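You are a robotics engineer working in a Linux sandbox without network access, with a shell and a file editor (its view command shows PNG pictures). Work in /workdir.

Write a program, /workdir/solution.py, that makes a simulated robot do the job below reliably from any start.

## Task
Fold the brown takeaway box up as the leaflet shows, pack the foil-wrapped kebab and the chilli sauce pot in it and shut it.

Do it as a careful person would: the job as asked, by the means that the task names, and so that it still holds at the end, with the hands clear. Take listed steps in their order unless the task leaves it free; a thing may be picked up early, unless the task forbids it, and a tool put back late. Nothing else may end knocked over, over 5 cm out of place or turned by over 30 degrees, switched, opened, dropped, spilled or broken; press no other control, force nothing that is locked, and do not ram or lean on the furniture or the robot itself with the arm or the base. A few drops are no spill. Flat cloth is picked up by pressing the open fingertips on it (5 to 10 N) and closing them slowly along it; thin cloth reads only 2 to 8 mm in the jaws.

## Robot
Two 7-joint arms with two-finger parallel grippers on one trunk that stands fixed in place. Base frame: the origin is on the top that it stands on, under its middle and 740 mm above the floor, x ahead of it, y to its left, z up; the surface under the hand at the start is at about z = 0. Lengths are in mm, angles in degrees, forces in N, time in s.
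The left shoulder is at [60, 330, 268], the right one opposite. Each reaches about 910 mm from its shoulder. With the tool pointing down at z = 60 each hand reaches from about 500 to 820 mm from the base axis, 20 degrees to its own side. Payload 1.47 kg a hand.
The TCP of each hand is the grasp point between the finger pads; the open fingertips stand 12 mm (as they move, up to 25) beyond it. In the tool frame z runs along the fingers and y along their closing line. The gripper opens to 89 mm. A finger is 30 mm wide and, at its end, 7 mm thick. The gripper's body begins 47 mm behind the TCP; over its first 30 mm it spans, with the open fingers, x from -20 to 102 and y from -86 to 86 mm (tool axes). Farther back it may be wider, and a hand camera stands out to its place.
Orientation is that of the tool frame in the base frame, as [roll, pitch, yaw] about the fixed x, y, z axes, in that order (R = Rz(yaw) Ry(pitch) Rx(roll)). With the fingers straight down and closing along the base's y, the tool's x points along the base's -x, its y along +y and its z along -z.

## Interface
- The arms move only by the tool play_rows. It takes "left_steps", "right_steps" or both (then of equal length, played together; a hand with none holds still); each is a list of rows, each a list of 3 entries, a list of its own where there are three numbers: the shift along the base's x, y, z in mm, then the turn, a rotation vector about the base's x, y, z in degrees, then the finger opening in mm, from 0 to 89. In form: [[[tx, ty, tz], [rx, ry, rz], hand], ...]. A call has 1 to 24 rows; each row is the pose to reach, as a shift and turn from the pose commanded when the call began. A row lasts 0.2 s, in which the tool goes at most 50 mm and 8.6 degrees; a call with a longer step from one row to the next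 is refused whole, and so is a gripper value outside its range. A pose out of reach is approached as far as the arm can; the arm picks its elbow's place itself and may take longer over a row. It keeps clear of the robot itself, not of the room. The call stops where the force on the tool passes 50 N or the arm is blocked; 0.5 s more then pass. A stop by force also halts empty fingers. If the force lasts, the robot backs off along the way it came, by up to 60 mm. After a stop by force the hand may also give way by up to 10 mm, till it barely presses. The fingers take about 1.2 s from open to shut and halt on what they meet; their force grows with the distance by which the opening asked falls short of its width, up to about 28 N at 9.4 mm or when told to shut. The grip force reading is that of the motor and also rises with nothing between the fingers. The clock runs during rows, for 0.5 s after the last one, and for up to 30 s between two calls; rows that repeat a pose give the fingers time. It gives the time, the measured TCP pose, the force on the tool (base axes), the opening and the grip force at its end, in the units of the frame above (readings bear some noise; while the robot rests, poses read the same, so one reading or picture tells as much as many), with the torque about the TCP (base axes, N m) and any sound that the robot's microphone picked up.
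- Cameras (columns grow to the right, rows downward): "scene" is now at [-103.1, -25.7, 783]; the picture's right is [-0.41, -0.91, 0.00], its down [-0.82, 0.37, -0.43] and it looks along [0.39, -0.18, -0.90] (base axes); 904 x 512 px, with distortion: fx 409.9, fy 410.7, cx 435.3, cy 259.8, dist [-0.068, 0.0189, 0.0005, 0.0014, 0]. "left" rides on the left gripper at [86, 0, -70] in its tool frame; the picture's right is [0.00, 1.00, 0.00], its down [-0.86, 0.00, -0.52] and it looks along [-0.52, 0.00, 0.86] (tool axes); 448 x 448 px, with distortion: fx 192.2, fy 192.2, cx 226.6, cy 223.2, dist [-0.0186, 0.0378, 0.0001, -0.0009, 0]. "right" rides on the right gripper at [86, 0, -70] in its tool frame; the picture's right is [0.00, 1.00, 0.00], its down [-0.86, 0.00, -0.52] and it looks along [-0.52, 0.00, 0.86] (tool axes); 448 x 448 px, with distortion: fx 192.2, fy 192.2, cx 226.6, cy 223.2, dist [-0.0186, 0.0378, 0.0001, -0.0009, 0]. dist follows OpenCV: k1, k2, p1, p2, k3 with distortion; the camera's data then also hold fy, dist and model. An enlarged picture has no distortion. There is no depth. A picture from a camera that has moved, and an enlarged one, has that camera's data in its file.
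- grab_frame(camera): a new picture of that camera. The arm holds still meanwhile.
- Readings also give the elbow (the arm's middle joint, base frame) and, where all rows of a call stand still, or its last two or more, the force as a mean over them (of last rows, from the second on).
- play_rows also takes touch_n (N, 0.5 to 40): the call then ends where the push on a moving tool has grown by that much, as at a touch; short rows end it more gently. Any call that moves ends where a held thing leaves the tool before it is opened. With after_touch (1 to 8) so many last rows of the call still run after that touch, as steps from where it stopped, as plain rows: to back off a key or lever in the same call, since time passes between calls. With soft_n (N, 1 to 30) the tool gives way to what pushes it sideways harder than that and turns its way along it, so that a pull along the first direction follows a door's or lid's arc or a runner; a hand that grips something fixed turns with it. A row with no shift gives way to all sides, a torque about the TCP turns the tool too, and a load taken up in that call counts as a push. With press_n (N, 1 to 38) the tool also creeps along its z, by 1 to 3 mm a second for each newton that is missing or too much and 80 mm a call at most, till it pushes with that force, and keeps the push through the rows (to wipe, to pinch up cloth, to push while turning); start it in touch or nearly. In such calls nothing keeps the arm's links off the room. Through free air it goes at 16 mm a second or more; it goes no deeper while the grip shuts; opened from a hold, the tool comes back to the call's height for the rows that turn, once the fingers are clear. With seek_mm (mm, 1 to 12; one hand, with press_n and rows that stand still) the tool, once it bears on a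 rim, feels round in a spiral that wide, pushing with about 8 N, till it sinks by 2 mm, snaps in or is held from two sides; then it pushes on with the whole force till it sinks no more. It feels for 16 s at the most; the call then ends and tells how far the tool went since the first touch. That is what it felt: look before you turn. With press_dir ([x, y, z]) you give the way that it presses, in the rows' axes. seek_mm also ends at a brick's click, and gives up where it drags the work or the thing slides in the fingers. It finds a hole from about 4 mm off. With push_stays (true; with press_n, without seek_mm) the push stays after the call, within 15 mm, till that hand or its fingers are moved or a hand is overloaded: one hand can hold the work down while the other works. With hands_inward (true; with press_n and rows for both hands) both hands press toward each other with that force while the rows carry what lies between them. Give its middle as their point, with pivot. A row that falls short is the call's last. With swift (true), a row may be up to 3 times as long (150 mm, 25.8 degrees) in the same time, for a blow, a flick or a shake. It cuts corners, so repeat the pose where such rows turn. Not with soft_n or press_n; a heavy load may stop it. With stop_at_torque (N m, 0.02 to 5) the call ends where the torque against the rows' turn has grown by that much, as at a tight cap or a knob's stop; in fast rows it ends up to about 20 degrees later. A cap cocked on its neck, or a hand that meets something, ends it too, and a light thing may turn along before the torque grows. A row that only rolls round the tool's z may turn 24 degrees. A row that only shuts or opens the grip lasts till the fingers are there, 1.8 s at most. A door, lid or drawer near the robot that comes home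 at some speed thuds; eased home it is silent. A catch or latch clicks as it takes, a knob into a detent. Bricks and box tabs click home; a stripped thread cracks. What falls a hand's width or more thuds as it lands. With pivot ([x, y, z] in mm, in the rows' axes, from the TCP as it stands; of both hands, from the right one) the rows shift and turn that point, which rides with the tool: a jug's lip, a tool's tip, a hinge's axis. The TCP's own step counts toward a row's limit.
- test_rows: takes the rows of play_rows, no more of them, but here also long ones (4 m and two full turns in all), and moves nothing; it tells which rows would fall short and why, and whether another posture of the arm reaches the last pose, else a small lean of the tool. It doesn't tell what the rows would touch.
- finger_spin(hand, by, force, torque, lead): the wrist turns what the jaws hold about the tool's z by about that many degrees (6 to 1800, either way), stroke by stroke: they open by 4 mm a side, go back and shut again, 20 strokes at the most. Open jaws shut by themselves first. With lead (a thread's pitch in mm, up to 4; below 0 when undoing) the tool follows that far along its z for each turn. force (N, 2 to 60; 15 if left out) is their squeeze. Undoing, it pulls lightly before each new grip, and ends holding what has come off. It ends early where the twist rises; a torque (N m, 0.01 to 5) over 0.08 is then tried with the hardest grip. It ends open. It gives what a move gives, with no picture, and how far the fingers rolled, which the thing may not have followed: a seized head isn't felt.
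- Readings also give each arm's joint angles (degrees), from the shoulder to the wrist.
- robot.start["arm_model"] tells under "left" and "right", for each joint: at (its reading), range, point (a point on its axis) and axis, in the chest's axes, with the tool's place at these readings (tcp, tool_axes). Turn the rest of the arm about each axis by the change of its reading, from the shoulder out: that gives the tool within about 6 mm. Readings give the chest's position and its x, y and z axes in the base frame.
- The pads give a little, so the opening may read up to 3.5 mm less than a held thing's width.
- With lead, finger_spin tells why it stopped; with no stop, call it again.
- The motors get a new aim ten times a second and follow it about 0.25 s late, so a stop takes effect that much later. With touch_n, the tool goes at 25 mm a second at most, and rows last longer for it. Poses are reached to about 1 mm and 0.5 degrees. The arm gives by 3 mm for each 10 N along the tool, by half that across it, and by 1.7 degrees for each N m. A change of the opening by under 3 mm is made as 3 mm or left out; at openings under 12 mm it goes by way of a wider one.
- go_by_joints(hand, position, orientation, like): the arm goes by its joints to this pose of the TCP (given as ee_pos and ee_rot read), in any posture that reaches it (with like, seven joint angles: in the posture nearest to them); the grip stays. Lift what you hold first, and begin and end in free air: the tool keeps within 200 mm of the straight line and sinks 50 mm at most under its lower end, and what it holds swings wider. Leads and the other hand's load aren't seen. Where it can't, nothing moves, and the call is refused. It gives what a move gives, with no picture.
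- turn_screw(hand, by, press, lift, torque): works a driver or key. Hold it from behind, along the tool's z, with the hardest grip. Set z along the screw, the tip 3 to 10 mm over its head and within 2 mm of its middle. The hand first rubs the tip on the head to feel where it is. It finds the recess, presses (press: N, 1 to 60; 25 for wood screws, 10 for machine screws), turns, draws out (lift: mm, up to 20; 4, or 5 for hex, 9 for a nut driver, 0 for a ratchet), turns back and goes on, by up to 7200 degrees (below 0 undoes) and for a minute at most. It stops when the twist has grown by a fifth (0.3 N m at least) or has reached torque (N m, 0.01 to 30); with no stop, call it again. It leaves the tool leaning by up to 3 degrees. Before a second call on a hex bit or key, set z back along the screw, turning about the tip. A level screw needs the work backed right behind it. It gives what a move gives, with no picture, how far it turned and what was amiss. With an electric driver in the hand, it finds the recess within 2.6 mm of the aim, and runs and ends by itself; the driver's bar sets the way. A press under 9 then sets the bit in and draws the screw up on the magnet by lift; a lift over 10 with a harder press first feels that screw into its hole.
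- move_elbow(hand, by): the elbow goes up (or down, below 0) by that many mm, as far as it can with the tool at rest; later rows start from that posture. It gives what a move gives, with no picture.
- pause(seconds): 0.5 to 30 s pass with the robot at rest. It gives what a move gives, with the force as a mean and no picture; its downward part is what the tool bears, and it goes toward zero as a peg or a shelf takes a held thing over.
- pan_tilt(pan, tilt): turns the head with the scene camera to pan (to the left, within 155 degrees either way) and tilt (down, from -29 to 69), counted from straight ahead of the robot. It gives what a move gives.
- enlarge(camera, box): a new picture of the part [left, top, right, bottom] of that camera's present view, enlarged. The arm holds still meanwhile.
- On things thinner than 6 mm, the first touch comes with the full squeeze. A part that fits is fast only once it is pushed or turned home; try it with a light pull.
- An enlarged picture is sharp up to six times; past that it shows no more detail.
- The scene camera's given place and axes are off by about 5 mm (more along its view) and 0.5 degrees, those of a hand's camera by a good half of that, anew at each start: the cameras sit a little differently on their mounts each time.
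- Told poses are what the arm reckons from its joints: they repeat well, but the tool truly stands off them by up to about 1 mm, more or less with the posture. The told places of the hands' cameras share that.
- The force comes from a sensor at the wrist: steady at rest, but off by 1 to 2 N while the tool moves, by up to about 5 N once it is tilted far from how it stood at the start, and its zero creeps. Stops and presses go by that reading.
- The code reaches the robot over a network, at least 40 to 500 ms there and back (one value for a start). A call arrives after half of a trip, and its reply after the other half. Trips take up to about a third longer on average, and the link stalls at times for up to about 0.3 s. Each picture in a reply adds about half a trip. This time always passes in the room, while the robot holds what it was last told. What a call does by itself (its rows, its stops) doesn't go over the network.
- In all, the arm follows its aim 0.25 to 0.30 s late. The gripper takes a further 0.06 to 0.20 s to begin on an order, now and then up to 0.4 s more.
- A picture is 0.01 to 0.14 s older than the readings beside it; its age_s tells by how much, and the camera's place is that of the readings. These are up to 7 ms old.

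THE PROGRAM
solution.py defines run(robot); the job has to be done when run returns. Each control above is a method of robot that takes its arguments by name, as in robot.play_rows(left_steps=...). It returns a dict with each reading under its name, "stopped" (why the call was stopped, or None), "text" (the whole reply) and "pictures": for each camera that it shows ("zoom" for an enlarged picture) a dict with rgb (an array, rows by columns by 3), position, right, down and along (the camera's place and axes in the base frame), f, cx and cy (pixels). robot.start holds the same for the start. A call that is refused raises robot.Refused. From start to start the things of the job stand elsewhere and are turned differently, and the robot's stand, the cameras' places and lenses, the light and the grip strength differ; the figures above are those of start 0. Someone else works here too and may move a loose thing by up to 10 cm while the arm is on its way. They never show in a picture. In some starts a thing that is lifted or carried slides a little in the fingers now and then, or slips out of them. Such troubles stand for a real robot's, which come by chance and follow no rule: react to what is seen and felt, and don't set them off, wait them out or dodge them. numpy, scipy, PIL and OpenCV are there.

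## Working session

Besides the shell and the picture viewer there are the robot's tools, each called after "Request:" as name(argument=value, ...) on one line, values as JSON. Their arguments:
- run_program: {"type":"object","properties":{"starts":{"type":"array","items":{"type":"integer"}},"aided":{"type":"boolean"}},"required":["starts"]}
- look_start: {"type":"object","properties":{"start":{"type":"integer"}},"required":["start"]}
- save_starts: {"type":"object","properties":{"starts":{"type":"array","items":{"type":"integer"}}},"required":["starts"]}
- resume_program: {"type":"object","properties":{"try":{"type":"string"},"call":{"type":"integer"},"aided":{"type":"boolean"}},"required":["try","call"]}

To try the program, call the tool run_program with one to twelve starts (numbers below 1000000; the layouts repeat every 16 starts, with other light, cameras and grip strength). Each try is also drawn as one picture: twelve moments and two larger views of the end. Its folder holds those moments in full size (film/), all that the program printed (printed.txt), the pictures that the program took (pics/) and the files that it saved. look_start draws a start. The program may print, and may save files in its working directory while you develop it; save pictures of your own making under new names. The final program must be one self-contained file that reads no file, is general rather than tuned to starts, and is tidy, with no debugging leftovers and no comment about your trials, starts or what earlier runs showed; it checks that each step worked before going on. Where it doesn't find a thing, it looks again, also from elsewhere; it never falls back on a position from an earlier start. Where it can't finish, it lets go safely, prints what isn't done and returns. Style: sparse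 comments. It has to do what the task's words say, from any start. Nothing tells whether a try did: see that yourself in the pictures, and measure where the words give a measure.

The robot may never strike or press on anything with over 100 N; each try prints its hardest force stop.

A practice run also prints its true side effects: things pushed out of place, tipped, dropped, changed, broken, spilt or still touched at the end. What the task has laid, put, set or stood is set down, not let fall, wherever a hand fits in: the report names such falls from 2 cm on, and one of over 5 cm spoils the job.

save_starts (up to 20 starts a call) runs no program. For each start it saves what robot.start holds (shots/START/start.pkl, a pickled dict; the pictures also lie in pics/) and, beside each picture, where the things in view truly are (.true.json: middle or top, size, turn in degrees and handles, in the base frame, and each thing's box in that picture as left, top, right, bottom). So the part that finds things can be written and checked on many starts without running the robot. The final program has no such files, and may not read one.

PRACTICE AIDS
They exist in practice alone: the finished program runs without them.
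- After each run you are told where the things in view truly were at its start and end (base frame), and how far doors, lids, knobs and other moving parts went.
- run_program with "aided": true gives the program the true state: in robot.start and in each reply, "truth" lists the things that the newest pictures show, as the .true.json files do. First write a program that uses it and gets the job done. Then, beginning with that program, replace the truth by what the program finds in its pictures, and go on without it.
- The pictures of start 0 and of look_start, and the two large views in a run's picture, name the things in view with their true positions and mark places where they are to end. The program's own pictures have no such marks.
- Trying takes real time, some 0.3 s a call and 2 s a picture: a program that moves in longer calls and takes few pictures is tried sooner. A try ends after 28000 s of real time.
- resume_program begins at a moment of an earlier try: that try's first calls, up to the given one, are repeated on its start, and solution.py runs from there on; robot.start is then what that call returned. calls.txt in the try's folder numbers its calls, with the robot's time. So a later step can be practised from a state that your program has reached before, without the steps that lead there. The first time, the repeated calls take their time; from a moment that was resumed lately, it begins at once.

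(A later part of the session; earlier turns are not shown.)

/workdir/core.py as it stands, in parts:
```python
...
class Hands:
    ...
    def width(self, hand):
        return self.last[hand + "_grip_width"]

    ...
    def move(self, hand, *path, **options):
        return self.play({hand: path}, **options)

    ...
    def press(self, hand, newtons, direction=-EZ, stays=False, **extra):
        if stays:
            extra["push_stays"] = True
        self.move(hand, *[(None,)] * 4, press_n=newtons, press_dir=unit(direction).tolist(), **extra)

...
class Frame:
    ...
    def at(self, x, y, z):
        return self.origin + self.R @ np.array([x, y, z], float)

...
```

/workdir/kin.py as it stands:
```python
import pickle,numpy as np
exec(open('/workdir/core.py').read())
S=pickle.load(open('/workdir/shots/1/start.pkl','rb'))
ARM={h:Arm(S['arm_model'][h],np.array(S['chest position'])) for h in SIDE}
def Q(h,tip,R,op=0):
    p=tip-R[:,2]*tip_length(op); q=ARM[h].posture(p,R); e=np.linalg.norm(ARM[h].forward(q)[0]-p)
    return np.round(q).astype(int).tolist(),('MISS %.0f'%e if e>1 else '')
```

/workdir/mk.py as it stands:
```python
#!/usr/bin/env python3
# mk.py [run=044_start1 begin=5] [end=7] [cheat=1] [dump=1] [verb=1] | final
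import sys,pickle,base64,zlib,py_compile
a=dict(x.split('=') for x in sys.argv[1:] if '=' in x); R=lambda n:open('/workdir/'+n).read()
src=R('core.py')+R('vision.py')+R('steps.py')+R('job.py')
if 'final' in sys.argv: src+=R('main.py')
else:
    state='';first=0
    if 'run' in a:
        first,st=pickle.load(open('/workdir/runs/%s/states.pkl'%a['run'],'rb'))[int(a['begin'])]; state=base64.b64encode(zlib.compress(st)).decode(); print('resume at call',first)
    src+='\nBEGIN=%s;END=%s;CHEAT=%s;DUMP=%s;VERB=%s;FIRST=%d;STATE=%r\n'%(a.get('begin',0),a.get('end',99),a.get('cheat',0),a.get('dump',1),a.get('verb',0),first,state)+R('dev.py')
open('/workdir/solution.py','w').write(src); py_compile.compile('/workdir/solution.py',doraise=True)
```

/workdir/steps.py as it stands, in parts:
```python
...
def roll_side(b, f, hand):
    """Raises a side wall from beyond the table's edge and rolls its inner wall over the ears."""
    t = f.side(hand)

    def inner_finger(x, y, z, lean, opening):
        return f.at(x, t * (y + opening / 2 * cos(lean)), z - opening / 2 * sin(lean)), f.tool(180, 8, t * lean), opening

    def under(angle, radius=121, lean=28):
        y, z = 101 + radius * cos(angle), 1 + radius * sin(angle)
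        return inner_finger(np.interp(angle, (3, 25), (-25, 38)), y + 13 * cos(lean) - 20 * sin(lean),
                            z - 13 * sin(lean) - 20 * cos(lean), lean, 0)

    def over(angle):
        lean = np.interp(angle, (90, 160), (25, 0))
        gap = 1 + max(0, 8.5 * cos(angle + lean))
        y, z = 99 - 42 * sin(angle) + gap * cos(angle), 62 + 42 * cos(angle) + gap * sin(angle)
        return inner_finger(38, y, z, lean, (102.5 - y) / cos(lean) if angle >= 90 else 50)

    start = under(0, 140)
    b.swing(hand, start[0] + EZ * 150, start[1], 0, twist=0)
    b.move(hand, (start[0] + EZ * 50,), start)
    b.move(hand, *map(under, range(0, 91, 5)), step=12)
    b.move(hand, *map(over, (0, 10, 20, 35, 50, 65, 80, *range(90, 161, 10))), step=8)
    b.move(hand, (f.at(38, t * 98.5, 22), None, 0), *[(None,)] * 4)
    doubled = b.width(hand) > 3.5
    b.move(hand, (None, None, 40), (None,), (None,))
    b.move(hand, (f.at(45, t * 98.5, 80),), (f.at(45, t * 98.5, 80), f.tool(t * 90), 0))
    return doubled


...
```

```bash
cd /workdir; cat lg.sh ld.py; ls runs | tail -12; ls runs/045_start1
```

```text
#!/bin/bash
# lg.sh RUN FROM TO [cols]
awk -v a=$2 -v b=$3 '$1>=a && $1<=b' /workdir/runs/$1/log.txt | sed 's/ | [fc]\[[^|]*$//' | cut -c1-${4:-300}
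import pickle,sys,glob
exec(open('/workdir/kin.py').read())
for n in ('vision','steps','job'): exec(open(f'/workdir/{n}.py').read())
def shots(run): return pickle.load(open(f'/workdir/runs/{run}/shots.pkl','rb'))
def V(d):
    sh=dict(d['shot']); sh['rgb']=cv2.imdecode(sh['rgb'],1)
    return View(d['camera'],sh,d['mount'].copy(),d['links'],d['cast'])
def save(name,ims,cols=3,h=448):
    ims=[np.clip(i,0,255).astype(np.uint8) for i in ims]; ims=[np.dstack([i]*3) if i.ndim==2 else i for i in ims]
    ims=[cv2.resize(i,(int(i.shape[1]*h/i.shape[0]),h),interpolation=cv2.INTER_AREA) for i in ims]
    rows=[np.hstack(ims[i:i+cols]) for i in range(0,len(ims),cols)]; w=max(r.shape[1] for r in rows)
    cv2.imwrite('/workdir/tmp/'+name+'.png',np.vstack([np.pad(r,((0,0),(0,w-r.shape[1]),(0,0))) for r in rows])[...,::-1])
043_start10
043_start11
043_start2
043_start3
043_start4
043_start5
043_start6
043_start7
043_start8
043_start9
044_start1
045_start1
calls.txt
film
film.png
log.txt
pics
printed.txt
shots.pkl
solution.py
states.pkl
```

```bash
cd /workdir && ./lg.sh 045 140 185
```

```text
awk: fatal: cannot open file `/workdir/runs/045/log.txt' for reading: No such file or directory
```

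```bash
cd /workdir && ./lg.sh 045_start1 84 175 235 | sed 's/ q\[[^]]*\]//g'
```

```text
84 crease_front<crease_walls t158 box 295.4 10.0 -180.2 | front=148 Lfrontear=-9 Rfrontear=-9 | l [37, 46, 28] f[6.4, -3.0, 11.2] w0.0 | r [-1, 203, 4] f[1.1, 1.1, 25.6] w89.5 q[-3, -8, 35, 169, 56, 19
85 crease_front<crease_walls t172 box 295.6 10.0 -180.2 | front=151 Lfrontear=-25 Rfrontear=-25 | l [35, 46, 26] f[2.2, 0.2, 4.3] w0.0 | r [-1, 203, 3] f[1.0, 1.2, 25.2] w89.5 q[-3, -8, 35, 169, 56, 19
86 crease_front<crease_walls t175 box 295.6 10.0 -180.2 | front=90 Lfrontear=-11 Rfrontear=-11 | l [97, 45, 47] f[-0.2, -0.2, 0.1] w0.0 | r [-1, 203, 3] f[0.7, 0.9, 24.9] w89.5 q[-3, -8, 35, 169, 56, 19
87 crease_front<crease_walls t176 box 295.6 10.0 -180.2 | front=90 Lfrontear=-11 Rfrontear=-11 | l [97, 46, 117] f[-0.1, -0.0, 0.0] w0.0 | r [-1, 203, 3] f[0.7, 0.8, 24.9] w89.5 q[-3, -8, 35, 169, 56, 19,
88 raise_back<crease_walls t180 box 295.6 10.0 -180.2 | front=90 Lfrontear=-11 Rfrontear=-11 | l [-323, 7, -22] f[-0.7, 0.1, 0.1] w0.0 | r [-1, 203, 3] f[1.0, 0.8, 25.8] w89.5
89 touch<raise_back t182 box 295.4 10.2 -180.2 | front=90 Lfrontear=-11 Rfrontear=-11 | l [-314, 7, -22] f[-0.7, -0.2, -0.1] w0.0 | r [-1, 203, 3] f[1.0, 0.9, 25.4] w89.5
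90 raise_back<crease_walls t186 box 294.0 10.4 -180.3 | back=33 front=90 Lfrontear=-11 lid=14 Rfrontear=-11 tuckflap=4 | l [-236, 4, 140] f[-1.4, -0.1, -0.8] w0.0 | r [-3, 203, 3] f[1.3, 0.6, 25.1] w89.5 q[-
91 raise_back<crease_walls t190 box 294.0 10.4 -180.3 | back=85 front=90 Lfrontear=-11 lid=11 Rfrontear=-11 tuckflap=3 | l [-62, 0, 210] f[-1.3, 0.3, -0.3] w0.0 | r [-3, 203, 3] f[1.3, 0.5, 25.2] w89.5 q[-
92 crease_back<crease_walls t193 box 294.0 10.4 -180.3 | back=89 front=90 Lfrontear=-11 Rfrontear=-11 | l [-76, 45, 40] f[-2.5, -0.6, 0.2] w0.0 | r [-3, 203, 3] f[1.2, 0.4, 25.1] w89.5 q[-3, -8, 35, 169, 56
93 crease_back<crease_walls t195 box 294.0 10.4 -180.3 | back=146 front=90 Lbackear=-8 Lfrontear=-11 Rbackear=-8 Rfrontear=-11 | l [-39, 46, 25] f[-5.3, -1.4, 9.7] w0.0 | r [-3, 203, 3] f[1.4, 0.6, 25.1] 
94 crease_back<crease_walls t210 box 293.6 10.4 -179.5 | back=151 front=90 Lbackear=-26 Lfrontear=-11 Rbackear=-26 Rfrontear=-11 | l [-37, 47, 22] f[-4.0, 0.4, 3.5] w0.0 | r [0, 203, 3] f[1.3, 0.6, 24.4] 
95 crease_back<crease_walls t212 box 293.6 10.4 -179.5 | back=91 front=90 Lbackear=-12 Lfrontear=-11 Rbackear=-12 Rfrontear=-11 | l [-92, 47, 35] f[-0.8, 0.5, -0.4] w0.0 | r [0, 203, 3] f[1.3, 0.3, 24.3] w8
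96 crease_back<crease_walls t215 box 294.0 10.4 -179.5 | back=91 front=90 Lbackear=-12 Lfrontear=-11 Rbackear=-12 Rfrontear=-11 | l [-153, -238, 119] f[-1.1, 0.2, -0.4] w0.0 | r [0, 203, 3] f[1.2, -0.1, 
97 swing<rest t217 box 293.2 10.4 -179.5 | back=91 front=90 Lbackear=-12 Lfrontear=-11 Rbackear=-12 Rfrontear=-11 | l [-70, -334, 300] f[-0.4, -0.2, 0.1] w0.0 | r [-1, 203, 3] f[1.2, -0.7, 25.0] w89.5 q[-3
98 zoom<locate t217 box 293.2 10.4 -179.5 | back=91 front=90 Lbackear=-12 Lfrontear=-11 Rbackear=-12 Rfrontear=-11 | l [-70, -334, 300] f[-0.4, -0.2, 0.1] w0.0 | r [-1, 203, 3] f[1.2, -0.7, 25.0] w89.5 q[-
99 look<locate t217 box 293.2 10.4 -179.5 | back=91 front=90 Lbackear=-12 Lfrontear=-11 Rbackear=-12 Rfrontear=-11 | l [-70, -334, 300] f[-0.4, -0.2, 0.1] w0.0 | r [-1, 203, 3] f[1.2, -0.7, 25.0] w89.5 q[-
100 grip<swing t219 box 293.2 10.4 -179.5 | back=91 front=90 Lbackear=-12 Lfrontear=-11 Rbackear=-12 Rfrontear=-11 | l [-70, -334, 300] f[-0.4, 0.0, 0.1] w49.3 | r [-1, 203, 3] f[1.1, -1.0, 24.9] w89.5 q[-
101 swing<take_front t222 box 293.2 10.4 -179.5 | back=91 front=90 Lbackear=-12 Lfrontear=-11 Rbackear=-12 Rfrontear=-11 | l [15, -190, 130] f[-0.4, -0.3, 0.0] w49.3 | r [-1, 203, 3] f[1.0, -1.0, 24.3] w
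102 take_front<crease_walls t224 box 293.2 10.4 -179.5 | back=91 front=90 Lbackear=-12 Lfrontear=-11 Rbackear=-12 Rfrontear=-11 | l [68, -69, 36] f[-0.2, -0.2, 0.2] w49.3 | r [-1, 203, 3] f[1.3, -1.0, 24
103 take_front<crease_walls t226 box 293.2 10.4 -179.5 | back=91 front=90 Lbackear=-12 Lfrontear=-11 Rbackear=-12 Rfrontear=-11 | l [63, -70, 38] f[-0.2, -0.1, 0.2] w20.5 | r [-1, 203, 3] f[1.2, -1.0, 24
104 pinch<take_front t228 box 293.4 10.4 -179.7 | back=90 front=90 Lbackear=-12 Lfrontear=-11 Rbackear=-12 Rfrontear=-11 | l [64, -70, 35] f[1.2, 0.4, 0.4] w2.0 | r [-1, 203, 3] f[1.1, -1.0, 24.5] w89.5 
105 leave<release t229 box 294.2 10.6 -179.5 | back=90 front=90 Lbackear=-12 Lfrontear=-11 Rbackear=-12 Rfrontear=-11 | l [64, -70, 36] f[-0.4, 0.2, 0.2] w2.0 | r [4, 204, 9] f[0.1, -0.1, -0.2] w87.6 q[-
106 leave<release t230 box 294.2 10.6 -179.5 | back=90 front=90 Lbackear=-12 Lfrontear=-11 Rbackear=-12 Rfrontear=-11 | l [64, -70, 36] f[0.0, 0.0, 0.8] w2.0 | r [1, 204, 18] f[-0.1, 0.2, 0.0] w87.6 q[-3
107 release<crease_walls t232 box 294.2 10.6 -179.5 | back=90 front=90 Lbackear=-12 Lfrontear=-11 Rbackear=-12 Rfrontear=-11 | l [64, -70, 36] f[-0.0, -0.3, 1.0] w2.0 | r [-9, 215, 111] f[-0.1, -0.2, -0.
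108 swing<rest t234 box 294.2 10.6 -179.5 | back=90 front=90 Lbackear=-12 Lfrontear=-11 Rbackear=-12 Rfrontear=-11 | l [64, -70, 36] f[0.1, -0.2, 1.0] w2.0 | r [-63, 356, 300] f[0.0, 0.1, 0.1] w87.6 q[-3
109 carry<place t235 box 345.0 30.4 -165.0 | back=89 front=90 Lbackear=-12 Lfrontear=-11 Rbackear=-12 Rfrontear=-11 | l [64, -70, 36] f[0.0, 0.0, 0.4] w2.0 | r [83, 367, 300] f[-0.1, 0.1, 0.1] w87.6 q[
110 zoom<locate t235 box 345.0 30.4 -165.0 | back=89 front=90 Lbackear=-12 Lfrontear=-11 Rbackear=-12 Rfrontear=-11 | l [64, -70, 36] f[0.0, 0.0, 0.4] w2.0 | r [83, 367, 300] f[-0.1, 0.1, 0.1] w87.6 q[
111 look<locate t235 box 345.0 30.4 -165.0 | back=89 front=90 Lbackear=-12 Lfrontear=-11 Rbackear=-12 Rfrontear=-11 | l [64, -70, 36] f[0.0, 0.0, 0.4] w2.0 | r [83, 367, 300] f[-0.1, 0.1, 0.1] w87.6 q[
112 grip<swing t238 box 344.8 30.4 -165.0 | back=89 front=90 Lbackear=-12 Lfrontear=-11 Rbackear=-12 Rfrontear=-11 | l [64, -70, 36] f[-0.2, -0.1, 0.3] w2.0 | r [82, 367, 300] f[0.0, 0.0, 0.0] w0.0 q[-
113 swing<fold_ears t239 box 345.0 30.4 -165.0 | back=89 front=90 Lbackear=-12 Lfrontear=-11 Rbackear=-12 Rfrontear=-11 | l [65, -70, 36] f[-0.1, 0.2, 0.2] w2.0 | r [-30, 235, 129] f[0.1, -0.0, -0.1] w
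114 fold_ears<fold_ears t241 box 344.8 30.4 -165.0 | back=89 front=90 Lbackear=-12 Lfrontear=-11 Rbackear=-12 Rfrontear=-11 | l [64, -70, 36] f[-0.2, -0.0, 0.3] w2.0 | r [-98, 132, 16] f[-0.1, 0.0, -0.
115 fold_ears<fold_ears t245 box 345.2 30.2 -165.2 | back=90 front=90 Lbackear=-12 Lfrontear=-11 Rbackear=58 Rfrontear=-11 | l [64, -70, 36] f[0.2, -0.4, 0.2] w2.0 | r [-32, 134, 15] f[-0.3, 0.3, -0.2]
116 fold_ears<fold_ears t249 box 345.6 30.6 -164.8 | back=84 front=90 Lbackear=-12 Lfrontear=-11 Rbackear=153 Rfrontear=-11 | l [64, -70, 36] f[-0.4, -0.2, 0.2] w2.0 | r [-30, 63, 16] f[-0.0, 0.3, -0.1
117 fold_ears<fold_ears t262 box 345.6 30.6 -164.8 | back=84 front=90 Lbackear=-12 Lfrontear=-11 Rbackear=152 Rfrontear=-11 | l [64, -70, 36] f[-0.4, -0.3, 0.3] w2.0 | r [-29, 63, 16] f[0.3, 0.2, 0.0] 
118 fold_ears<fold_ears t266 box 345.4 30.4 -164.8 | back=84 front=90 Lbackear=-12 Lfrontear=-11 Rbackear=91 Rfrontear=-11 | l [64, -70, 36] f[-0.1, -0.2, 0.8] w2.0 | r [86, 150, 85] f[0.3, 0.4, 0.3] w
119 fold_ears<fold_ears t270 box 345.6 30.4 -164.8 | back=84 front=90 Lbackear=-12 Lfrontear=-11 Rbackear=91 Rfrontear=-11 | l [64, -70, 36] f[-0.1, -0.2, 0.4] w2.0 | r [101, 127, 13] f[0.1, -0.0, 0.4]
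120 fold_ears<fold_ears t273 box 345.8 31.0 -164.6 | back=84 front=90 Lbackear=-12 Lfrontear=-11 Rbackear=91 Rfrontear=59 | l [64, -70, 36] f[-0.6, -0.7, 0.5] w2.0 | r [35, 134, 14] f[0.3, 0.7, -0.1] w
121 fold_ears<fold_ears t276 box 345.2 30.4 -165.0 | back=84 front=90 Lbackear=-12 Lfrontear=-11 Rbackear=91 Rfrontear=151 | l [64, -70, 36] f[0.1, -0.5, 0.5] w2.0 | r [26, 69, 14] f[-0.3, 0.7, 0.4] w0
122 fold_ears<fold_ears t288 box 345.2 30.4 -165.0 | back=84 front=90 Lbackear=-12 Lfrontear=-11 Rbackear=91 Rfrontear=151 | l [64, -70, 36] f[0.3, -0.2, 0.4] w2.0 | r [26, 69, 13] f[-0.2, 0.7, 0.1] w0
123 fold_ears<fold_ears t291 box 345.6 30.4 -164.8 | back=84 front=90 Lbackear=-12 Lfrontear=-11 Rbackear=91 Rfrontear=90 | l [64, -70, 36] f[-0.1, -0.2, 0.6] w2.0 | r [27, 131, 27] f[-0.0, 0.2, 0.0] w
124 fold_ears<fold_ears t294 box 345.6 30.4 -164.8 | back=84 front=90 Lbackear=-12 Lfrontear=-11 Rbackear=91 Rfrontear=90 | l [64, -70, 36] f[-0.1, -0.4, 0.6] w2.0 | r [12, 210, 141] f[0.0, 0.1, -0.3] 
125 swing<rest t296 box 345.4 30.4 -164.8 | back=84 front=90 Lbackear=-12 Lfrontear=-11 Rbackear=91 Rfrontear=90 | l [64, -70, 36] f[-0.1, -0.2, 0.6] w2.0 | r [84, 366, 300] f[0.4, 0.3, -0.4] w0.0 q[-3
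126 zoom<locate t296 box 345.4 30.4 -164.8 | back=84 front=90 Lbackear=-12 Lfrontear=-11 Rbackear=91 Rfrontear=90 | l [64, -70, 36] f[-0.1, -0.2, 0.6] w2.0 | r [84, 366, 300] f[0.4, 0.3, -0.4] w0.0 q[-
127 look<locate t296 box 345.4 30.4 -164.8 | back=84 front=90 Lbackear=-12 Lfrontear=-11 Rbackear=91 Rfrontear=90 | l [64, -70, 36] f[-0.1, -0.2, 0.6] w2.0 | r [84, 366, 300] f[0.4, 0.3, -0.4] w0.0 q[-
128 grip<swing t298 box 345.6 30.4 -164.8 | back=84 front=90 Lbackear=-12 Lfrontear=-11 Rbackear=91 Rfrontear=90 | l [64, -70, 36] f[-0.1, 0.1, 0.4] w2.0 | r [84, 366, 300] f[0.1, 0.2, -0.3] w50.4 q[-3
129 swing<take_front t301 box 345.6 30.4 -164.8 | back=84 front=90 Lbackear=-12 Lfrontear=-11 Rbackear=91 Rfrontear=90 | l [64, -70, 36] f[-0.2, 0.1, 0.4] w2.0 | r [15, 190, 129] f[0.1, 0.2, -0.1] w50.
130 take_front<place t303 box 345.6 30.4 -164.8 | back=84 front=90 Lbackear=-12 Lfrontear=-11 Rbackear=91 Rfrontear=90 | l [64, -70, 36] f[0.0, 0.0, 0.4] w2.0 | r [68, 70, 37] f[0.1, 0.3, -0.2] w50.4 q
131 take_front<place t304 box 345.6 30.4 -164.8 | back=84 front=90 Lbackear=-12 Lfrontear=-11 Rbackear=91 Rfrontear=90 | l [64, -70, 36] f[-0.2, -0.0, 0.5] w2.0 | r [63, 70, 39] f[0.4, 0.4, -0.2] w20.5
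132 pinch<take_front t306 box 345.6 30.6 -164.8 | back=84 front=90 Lbackear=-12 Lfrontear=-11 Rbackear=91 Rfrontear=90 | l [64, -70, 36] f[-0.9, -0.1, 0.4] w2.0 | r [64, 70, 36] f[1.0, 0.6, -0.7] w2.0 
133 drop_front<place t308 box 346.0 30.6 -165.0 | back=84 front=90 Lbackear=-12 Lfrontear=-11 Rbackear=91 Rfrontear=90 | l [65, -70, 36] f[-0.2, 0.1, 0.3] w40.0 | r [64, 70, 37] f[0.0, 0.4, -0.2] w2.0 
134 drop_front<place t311 box 346.0 30.6 -165.0 | back=84 front=90 Lbackear=-12 Lfrontear=-11 Rbackear=91 Rfrontear=90 | l [16, -190, 130] f[-0.4, 0.5, 0.1] w40.0 | r [64, 70, 37] f[0.4, 0.2, -0.2] w2.0
135 swing<rest t314 box 346.0 30.6 -165.0 | back=84 front=90 Lbackear=-12 Lfrontear=-11 Rbackear=91 Rfrontear=90 | l [-95, -300, 300] f[-0.4, -0.1, 0.2] w40.0 | r [64, 70, 37] f[0.5, 0.5, -0.2] w2.0 q[2, -
136 carry<place t316 box 343.8 -29.6 -195.0 | back=84 front=90 Lbackear=-12 Lfrontear=-11 Rbackear=91 Rfrontear=90 | l [81, -366, 300] f[-0.3, -0.2, 0.1] w40.0 | r [64, 70, 37] f[0.1, 0.3, 0.4] w2.0 q[5, -
137 zoom<locate t316 box 343.8 -29.6 -195.0 | back=84 front=90 Lbackear=-12 Lfrontear=-11 Rbackear=91 Rfrontear=90 | l [81, -366, 300] f[-0.3, -0.2, 0.1] w40.0 | r [64, 70, 37] f[0.1, 0.3, 0.4] w2.0 q[5, -
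138 look<locate t316 box 344.0 -29.6 -195.0 | back=84 front=90 Lbackear=-12 Lfrontear=-11 Rbackear=91 Rfrontear=90 | l [81, -366, 300] f[-0.3, -0.2, 0.1] w40.0 | r [64, 70, 37] f[0.1, 0.3, 0.4] w2.0 q[5, -
139 grip<swing t317 box 344.0 -29.4 -195.0 | back=84 front=90 Lbackear=-12 Lfrontear=-11 Rbackear=91 Rfrontear=90 | l [81, -366, 300] f[-0.3, -0.2, 0.1] w0.0 | r [63, 70, 37] f[0.0, 0.3, 0.2] w2.0 q[5, -13
140 swing<fold_ears t319 box 344.0 -29.6 -195.0 | back=84 front=90 Lbackear=-12 Lfrontear=-11 Rbackear=91 Rfrontear=90 | l [-30, -235, 130] f[-0.9, -0.5, 0.2] w0.0 | r [63, 70, 37] f[-0.4, 0.1, -0.1] w2.0 q
141 fold_ears<fold_ears t321 box 344.2 -29.8 -195.2 | back=82 front=90 Lbackear=-12 Lfrontear=-11 Rbackear=91 Rfrontear=90 | l [-97, -132, 15] f[-0.8, -0.8, 0.0] w0.0 | r [63, 70, 37] f[-0.1, 0.7, 0.2] w2.
142 fold_ears<fold_ears t325 box 343.8 -29.4 -195.0 | back=88 front=90 Lbackear=59 Lfrontear=-11 Rbackear=91 Rfrontear=90 | l [-32, -134, 16] f[-1.2, -0.9, 0.3] w0.0 | r [63, 70, 37] f[0.2, 0.6, 0.3] w2.0 
143 fold_ears<fold_ears t329 box 344.4 -29.6 -195.2 | back=82 front=90 Lbackear=152 Lfrontear=-11 Rbackear=91 Rfrontear=90 | l [-30, -64, 15] f[-0.1, -0.5, 0.3] w0.0 | r [64, 70, 37] f[-0.4, 0.7, -0.1] w2
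144 fold_ears<fold_ears t342 box 344.2 -29.6 -195.0 | back=82 front=90 Lbackear=152 Lfrontear=-11 Rbackear=91 Rfrontear=90 | l [-30, -64, 15] f[-0.1, -0.5, 0.5] w0.0 | r [64, 70, 37] f[-0.4, 0.4, 0.1] w2.
145 fold_ears<fold_ears t346 box 344.0 -29.4 -195.0 | back=82 front=90 Lbackear=91 Lfrontear=-11 Rbackear=91 Rfrontear=90 | l [84, -150, 86] f[-0.2, -0.3, 0.1] w0.0 | r [63, 70, 37] f[0.2, 0.7, 0.2] w2.
146 fold_ears<fold_ears t350 box 344.0 -29.4 -195.0 | back=82 front=90 Lbackear=91 Lfrontear=-11 Rbackear=91 Rfrontear=90 | l [101, -128, 13] f[-0.1, -0.2, 0.3] w0.0 | r [63, 70, 37] f[-0.3, 0.3, 0.2] w2.0 
147 fold_ears<fold_ears t353 box 344.4 -30.0 -195.3 | back=82 front=90 Lbackear=91 Lfrontear=59 Rbackear=91 Rfrontear=90 | l [34, -135, 13] f[0.1, -0.6, 0.5] w0.0 | r [63, 70, 37] f[-0.3, 0.7, -0.2] w2.0 q[
148 fold_ears<fold_ears t356 box 344.0 -29.4 -195.0 | back=82 front=90 Lbackear=91 Lfrontear=152 Rbackear=91 Rfrontear=90 | l [27, -69, 13] f[-0.7, -0.3, 0.4] w0.0 | r [64, 70, 37] f[0.3, 0.4, 0.1] w2.0 q
149 fold_ears<fold_ears t368 box 343.8 -29.4 -195.0 | back=82 front=90 Lbackear=91 Lfrontear=152 Rbackear=91 Rfrontear=90 | l [26, -70, 13] f[-0.5, -0.3, 0.3] w0.0 | r [63, 70, 37] f[0.4, 0.1, -0.2] w2.0 
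150 fold_ears<fold_ears t371 box 344.0 -29.4 -195.0 | back=82 front=90 Lbackear=91 Lfrontear=90 Rbackear=91 Rfrontear=90 | l [27, -131, 26] f[-0.1, -0.2, 0.3] w0.0 | r [63, 70, 37] f[0.0, 0.0, -0.1] w2.0 q[
151 fold_ears<fold_ears t374 box 344.0 -29.4 -195.0 | back=82 front=90 Lbackear=91 Lfrontear=90 Rbackear=91 Rfrontear=90 | l [10, -211, 141] f[-0.4, -0.2, 0.3] w0.0 | r [63, 70, 37] f[-0.0, 0.4, 0.0] w2
152 swing<rest t376 box 344.0 -29.4 -195.0 | back=82 front=90 Lbackear=91 Lfrontear=90 Rbackear=91 Rfrontear=90 | l [82, -366, 301] f[-0.1, 0.2, 0.0] w0.0 | r [64, 70, 37] f[-0.3, 0.3, 0.2] w2.0 q[5, -13, 
153 zoom<locate t376 box 344.0 -29.4 -195.0 | back=82 front=90 Lbackear=91 Lfrontear=90 Rbackear=91 Rfrontear=90 | l [82, -366, 301] f[-0.1, 0.2, 0.0] w0.0 | r [64, 70, 37] f[-0.3, 0.3, 0.2] w2.0 q[5, -13,
154 look<locate t376 box 344.0 -29.4 -195.0 | back=82 front=90 Lbackear=91 Lfrontear=90 Rbackear=91 Rfrontear=90 | l [82, -366, 301] f[-0.1, 0.2, 0.0] w0.0 | r [64, 70, 37] f[-0.3, 0.3, 0.2] w2.0 q[5, -13,
155 swing<roll_side t378 box 344.0 -29.6 -195.0 | back=82 front=90 Lbackear=91 Lfrontear=90 Rbackear=91 Rfrontear=90 | l [-25, -243, 127] f[-0.5, -0.5, 0.2] w0.0 | r [63, 70, 37] f[-0.1, 0.2, -0.1] w2.0 q
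156 roll_side<roll_sides t380 box 344.0 -29.4 -195.0 | back=82 front=90 Lbackear=91 Lfrontear=90 Rbackear=91 Rfrontear=90 | l [-25, -243, -23] f[-0.5, -0.7, 0.2] w0.0 | r [63, 70, 37] f[-0.1, 0.2, -0.1] w2
157 roll_side<roll_sides t382 box 343.8 -29.6 -195.0 | back=81 front=90 Lbackear=91 Lfrontear=90 Linner=10 Louter=21 Lwalltop=11 Rbackear=91 Rfrontear=90 | l [38, -208, 38] f[-0.6, -1.6, 0.2] w0.0 | r [63,
158 roll_side<roll_sides t386 box 344.0 -29.6 -195.0 | back=81 front=90 Lbackear=91 Lfrontear=90 Linner=6 Louter=88 Lwalltop=6 Rbackear=91 Rfrontear=90 | l [39, -103, 99] f[-0.5, -0.9, 0.4] w0.0 | r [63
159 roll_side<roll_sides t389 box 344.0 -29.6 -195.0 | back=81 front=90 Lbackear=91 Lfrontear=90 Linner=13 Louter=90 Lwalltop=37 Rbackear=91 Rfrontear=90 | l [38, -91, 81] f[-1.1, -1.4, 1.0] w49.9 | r [
160 roll_side<roll_sides t392 box 344.0 -29.6 -195.0 | back=84 front=90 Lbackear=90 Lfrontear=90 Linner=90 Louter=89 Lwalltop=75 Rbackear=91 Rfrontear=90 | l [39, -94, 26] f[0.7, -0.6, 1.6] w17.2 | r [63,
161 roll_side<roll_sides t394 box 344.4 -29.8 -195.2 | back=84 front=90 Lbackear=90 Lfrontear=90 Linner=108 Louter=90 Lwalltop=73 Rbackear=91 Rfrontear=90 | l [39, -99, 23] f[-0.6, -0.6, 3.0] w6.4 | r [6
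162 roll_side<roll_sides t396 box 344.0 -29.4 -195.0 | back=84 front=90 Lbackear=89 Lfrontear=90 Linner=92 Louter=89 Lwalltop=64 Rbackear=91 Rfrontear=90 | l [38, -99, 23] f[-0.2, 0.3, 0.5] w40.5 | r [63,
163 roll_side<roll_sides t399 box 344.0 -29.4 -195.0 | back=84 front=90 Lbackear=88 Lfrontear=90 Linner=62 Louter=37 Lwalltop=42 Rbackear=91 Rfrontear=90 | l [45, -98, 81] f[-0.1, -0.2, 0.6] w0.0 | r [63
164 press_side<roll_sides t400 box 344.0 -29.6 -195.0 | back=84 front=90 Lbackear=88 Lfrontear=90 Linner=67 Louter=38 Lwalltop=45 Rbackear=91 Rfrontear=90 | l [10, -99, 73] f[-0.5, -0.2, 0.5] w0.0 | r [63,
165 touch<press_side t403 box 344.0 -29.4 -195.0 | back=84 front=90 Lbackear=88 Lfrontear=90 Linner=73 Louter=36 Lwalltop=48 Rbackear=91 Rfrontear=90 | l [10, -98, 64] f[0.1, -0.2, 1.2] w0.0 | r [63, 70, 37
166 press<press_side t405 box 344.0 -29.6 -195.0 | back=84 front=90 Lbackear=91 Lfrontear=90 Linner=75 Louter=36 Lwalltop=48 Rbackear=91 Rfrontear=90 | l [9, -98, 62] f[2.6, -0.2, 9.2] w0.0 | r [63, 70, 37]
167 leave<press_side t406 box 344.0 -29.6 -195.0 | back=84 front=90 Lbackear=91 Lfrontear=90 Linner=60 Louter=41 Lwalltop=42 Rbackear=91 Rfrontear=90 | l [10, -98, 81] f[-0.5, 0.1, 0.6] w0.0 | r [63, 70, 3
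168 roll_sides<run t408 box 344.0 -29.4 -195.0 | back=86 front=90 Lbackear=91 Lfrontear=90 Linner=58 Louter=41 Lwalltop=40 Rbackear=91 Rfrontear=90 | l [20, -200, 150] f[-0.3, 0.5, 0.0] w0.0 | r [63, 70,
169 swing<rest t410 box 344.0 -29.4 -195.0 | back=86 front=90 Lbackear=91 Lfrontear=90 Linner=58 Louter=41 Lwalltop=40 Rbackear=91 Rfrontear=90 | l [81, -366, 300] f[-0.2, -0.3, 0.2] w0.0 | r [63, 70, 37] 
170 zoom<locate t410 box 344.0 -29.4 -195.0 | back=86 front=90 Lbackear=91 Lfrontear=90 Linner=58 Louter=41 Lwalltop=40 Rbackear=91 Rfrontear=90 | l [81, -366, 300] f[-0.2, -0.3, 0.2] w0.0 | r [63, 70, 37]
171 look<locate t410 box 344.0 -29.4 -195.0 | back=86 front=90 Lbackear=91 Lfrontear=90 Linner=58 Louter=41 Lwalltop=40 Rbackear=91 Rfrontear=90 | l [81, -366, 300] f[-0.2, -0.3, 0.2] w0.0 | r [63, 70, 37]
172 grip<swing t412 box 344.0 -29.4 -195.0 | back=86 front=90 Lbackear=91 Lfrontear=90 Linner=58 Louter=41 Lwalltop=40 Rbackear=91 Rfrontear=90 | l [81, -366, 300] f[-0.2, -0.3, 0.4] w49.9 | r [63, 70, 37]
173 swing<take_front t415 box 344.0 -29.4 -195.0 | back=86 front=90 Lbackear=91 Lfrontear=90 Linner=58 Louter=41 Lwalltop=40 Rbackear=91 Rfrontear=90 | l [15, -190, 130] f[-0.4, -0.2, 0.3] w49.9 | r [63,
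174 take_front<place t417 box 344.0 -29.4 -195.0 | back=86 front=90 Lbackear=91 Lfrontear=90 Linner=58 Louter=41 Lwalltop=40 Rbackear=91 Rfrontear=90 | l [68, -70, 36] f[-0.9, -0.0, 1.0] w49.9 | r [63, 70,
175 take_front<place t419 box 344.0 -29.4 -195.0 | back=86 front=90 Lbackear=91 Lfrontear=90 Linner=58 Louter=41 Lwalltop=40 Rbackear=91 Rfrontear=90 | l [63, -70, 39] f[-0.1, -0.1, 0.3] w20.0 | r [63, 70
```

```bash
cd /workdir && python3 - <<'E'
s=open('steps.py').read()
s=s.replace("""    b.move(hand, (f.at(38, t * 98.5, 22), None, 0), *[(None,)] * 4)
    doubled = b.width(hand) > 3.5
""","""    b.move(hand, (f.at(38, t * 98.5, 24), None, 0), *[(None,)] * 4)
    doubled = b.width(hand) > 3.5
    for n in (8, 14, 20, 26):
        b.press(hand, n)
""")
open('steps.py','w').write(s)
E
./mk.py run=045_start1 begin=6 end=7 cheat=1 verb=1
```

```text
resume at call 154
```

Request:
resume_program(try="045_start1", call=154, aided=true)

```text
start 1: the program ran to its end; ended at 485 s after 61 calls; force stops 0; side effects: none; picture: runs/046_start1/film.png
truly, at the start (base frame, mm): brown takeaway box middle [207.0, 136.0, 1.0], turned 91.0 degrees; foil-wrapped kebab middle [280.0, -190.0, 15.0], turned 116.0 degrees; brown takeaway box inside top [203.0, 136.0, 2.0], turned 91.0 degrees; chilli sauce pot middle [213.0, 473.0, 14.0], turned -95.0 degrees; pickle pot middle [85.0, 490.0, 14.0], turned 90.0 degrees; brown takeaway box left front ear middle [302.0, 12.0, 1.0], turned to -0.0 degrees (shut 90.0, open 0.0); brown takeaway box front wall middle [300.0, 139.0, 1.0], turned to 0.0 degrees (shut 90.0, open 0.0); brown takeaway box left outer wall middle [210.0, 6.0, 1.0], turned to 0.0 degrees (shut 90.0, open 0.0); brown takeaway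 box left wall top middle [211.0, -27.0, 1.0], turned to 0.0 degrees (shut 90.0, open 0.0); garlic sauce pot middle [285.0, 490.0, 14.0], turned 90.0 degrees; brown takeaway box left inner wall middle [212.0, -59.0, 1.0], turned to 0.0 degrees (shut 90.0, open 0.0); brown takeaway box right front ear middle [295.0, 266.0, 1.0], turned to -0.0 degrees (shut 90.0, open 0.0); brown takeaway box right outer wall middle [203.0, 267.0, 1.0], turned to 0.0 degrees (shut 90.0, open 0.0); brown takeaway box left back ear middle [118.0, 7.0, 1.0], turned to 0.0 degrees (shut 90.0, open 0.0); brown takeaway box back wall middle [113.0, 134.0, 1.0], turned to -0.0 degrees (shut 90.0, open 0.0); brown takeaway box right wall top middle [203.0, 300.0, 1.0], turned to 0.0 degrees (shut 90.0, open 0.0)
truly, at the end (base frame, mm): brown takeaway box middle [300.0, 4.0, 1.0], turned -90.0 degrees; foil-wrapped kebab middle [310.0, -320.0, 15.0], turned 150.0 degrees; brown takeaway box inside top [304.0, 4.0, 2.0], turned -90.0 degrees; chilli sauce pot middle [213.0, 473.0, 14.0], turned -95.0 degrees; brown takeaway box left lid wing middle [369.0, 119.0, 126.0], turned to -0.1 degrees (shut 90.0, open 0.0); brown takeaway box right lid wing middle [369.0, -111.0, 126.0], turned to 0.1 degrees (shut 90.0, open 0.0); brown takeaway box left wall top middle [300.0, 149.0, 44.0], turned to 40.9 degrees (shut 90.0, open 0.0); brown takeaway box left inner wall middle [300.0, 125.0, 63.0], turned to 63.2 degrees (shut 90.0, open 0.0); garlic sauce pot middle [285.0, 490.0, 14.0], turned 90.0 degrees; brown takeaway box tuck flap middle [372.0, 4.0, 213.0], turned to 0.8 degrees (shut 90.0, open 0.0); brown takeaway box right wall top middle [300.0, -95.0, 61.0], turned to 88.4 degrees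 (shut 90.0, open 0.0); brown takeaway box left outer wall middle [300.0, 127.0, 21.0], turned to 42.4 degrees (shut 90.0, open 0.0); brown takeaway box left back ear middle [337.0, 103.0, 31.0], turned to 88.8 degrees (shut 90.0, open 0.0); brown takeaway box right outer wall middle [300.0, -97.0, 31.0], turned to 89.5 degrees (shut 90.0, open 0.0); brown takeaway box right inner wall middle [300.0, -92.0, 32.0], turned to 90.9 degrees (shut 90.0, open 0.0); brown takeaway box left front ear middle [265.0, 102.0, 30.0], turned to 89.4 degrees (shut 90.0, open 0.0)
truly, parts that move: brown takeaway box left front ear turns from 90 (shut) to 0 (open) degrees: -0 at the start, -24.8 to 152.2 on the way, 89.4 at the end; brown takeaway box front wall turns from 90 (shut) to 0 (open) degrees: 0 at the start, 0 to 150.9 on the way, 89.6 at the end; brown takeaway box left outer wall turns from 90 (shut) to 0 (open) degrees: 0 at the start, 0 to 90.4 on the way, 42.4 at the end; brown takeaway box left wall top turns from 90 (shut) to 0 (open) degrees: 0 at the start, 0 to 79.1 on the way, 40.9 at the end; brown takeaway box left inner wall turns from 90 (shut) to 0 (open) degrees: 0 at the start, 0 to 107.8 on the way, 63.2 at the end; brown takeaway box right front ear turns from 90 (shut) to 0 (open) degrees: -0 at the start, -24.8 to 151.4 on the way, 89.6 at the end; brown takeaway box right outer wall turns from 90 (shut) to 0 (open) degrees: 0 at the start, -1.2 to 90.4 on the way, 89.5 at the end; brown takeaway box left back ear turns from 90 (shut) to 0 (open) degrees: 0 at the start, -26.4 to 152.1 on the way, 88.8 at the end
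clicks 0
 #176 loc l 0.1 -0.2 0.0 > -1.4 2.6 -0.1
 #187 loc r 1.3 -1.2 0.4 > 0.4 3.0 0.0
   [204] heard: click, click
clicks 2
 #209 loc r -0.2 -0.1 -0.1 > 1.0 3.7 -0.2
 #212 loc r 14.5 6.3 -0.5 > 13.9 9.4 -0.4
== 6 #215 t485 elbow 26 back=87 front=90 Lbackear=89 Lfrontear=89 Linner=63 Louter=42 Lwalltop=41 Rbackear=90 Rfrontear=90 Rinner=91 Router=90 Rwalltop=88
```

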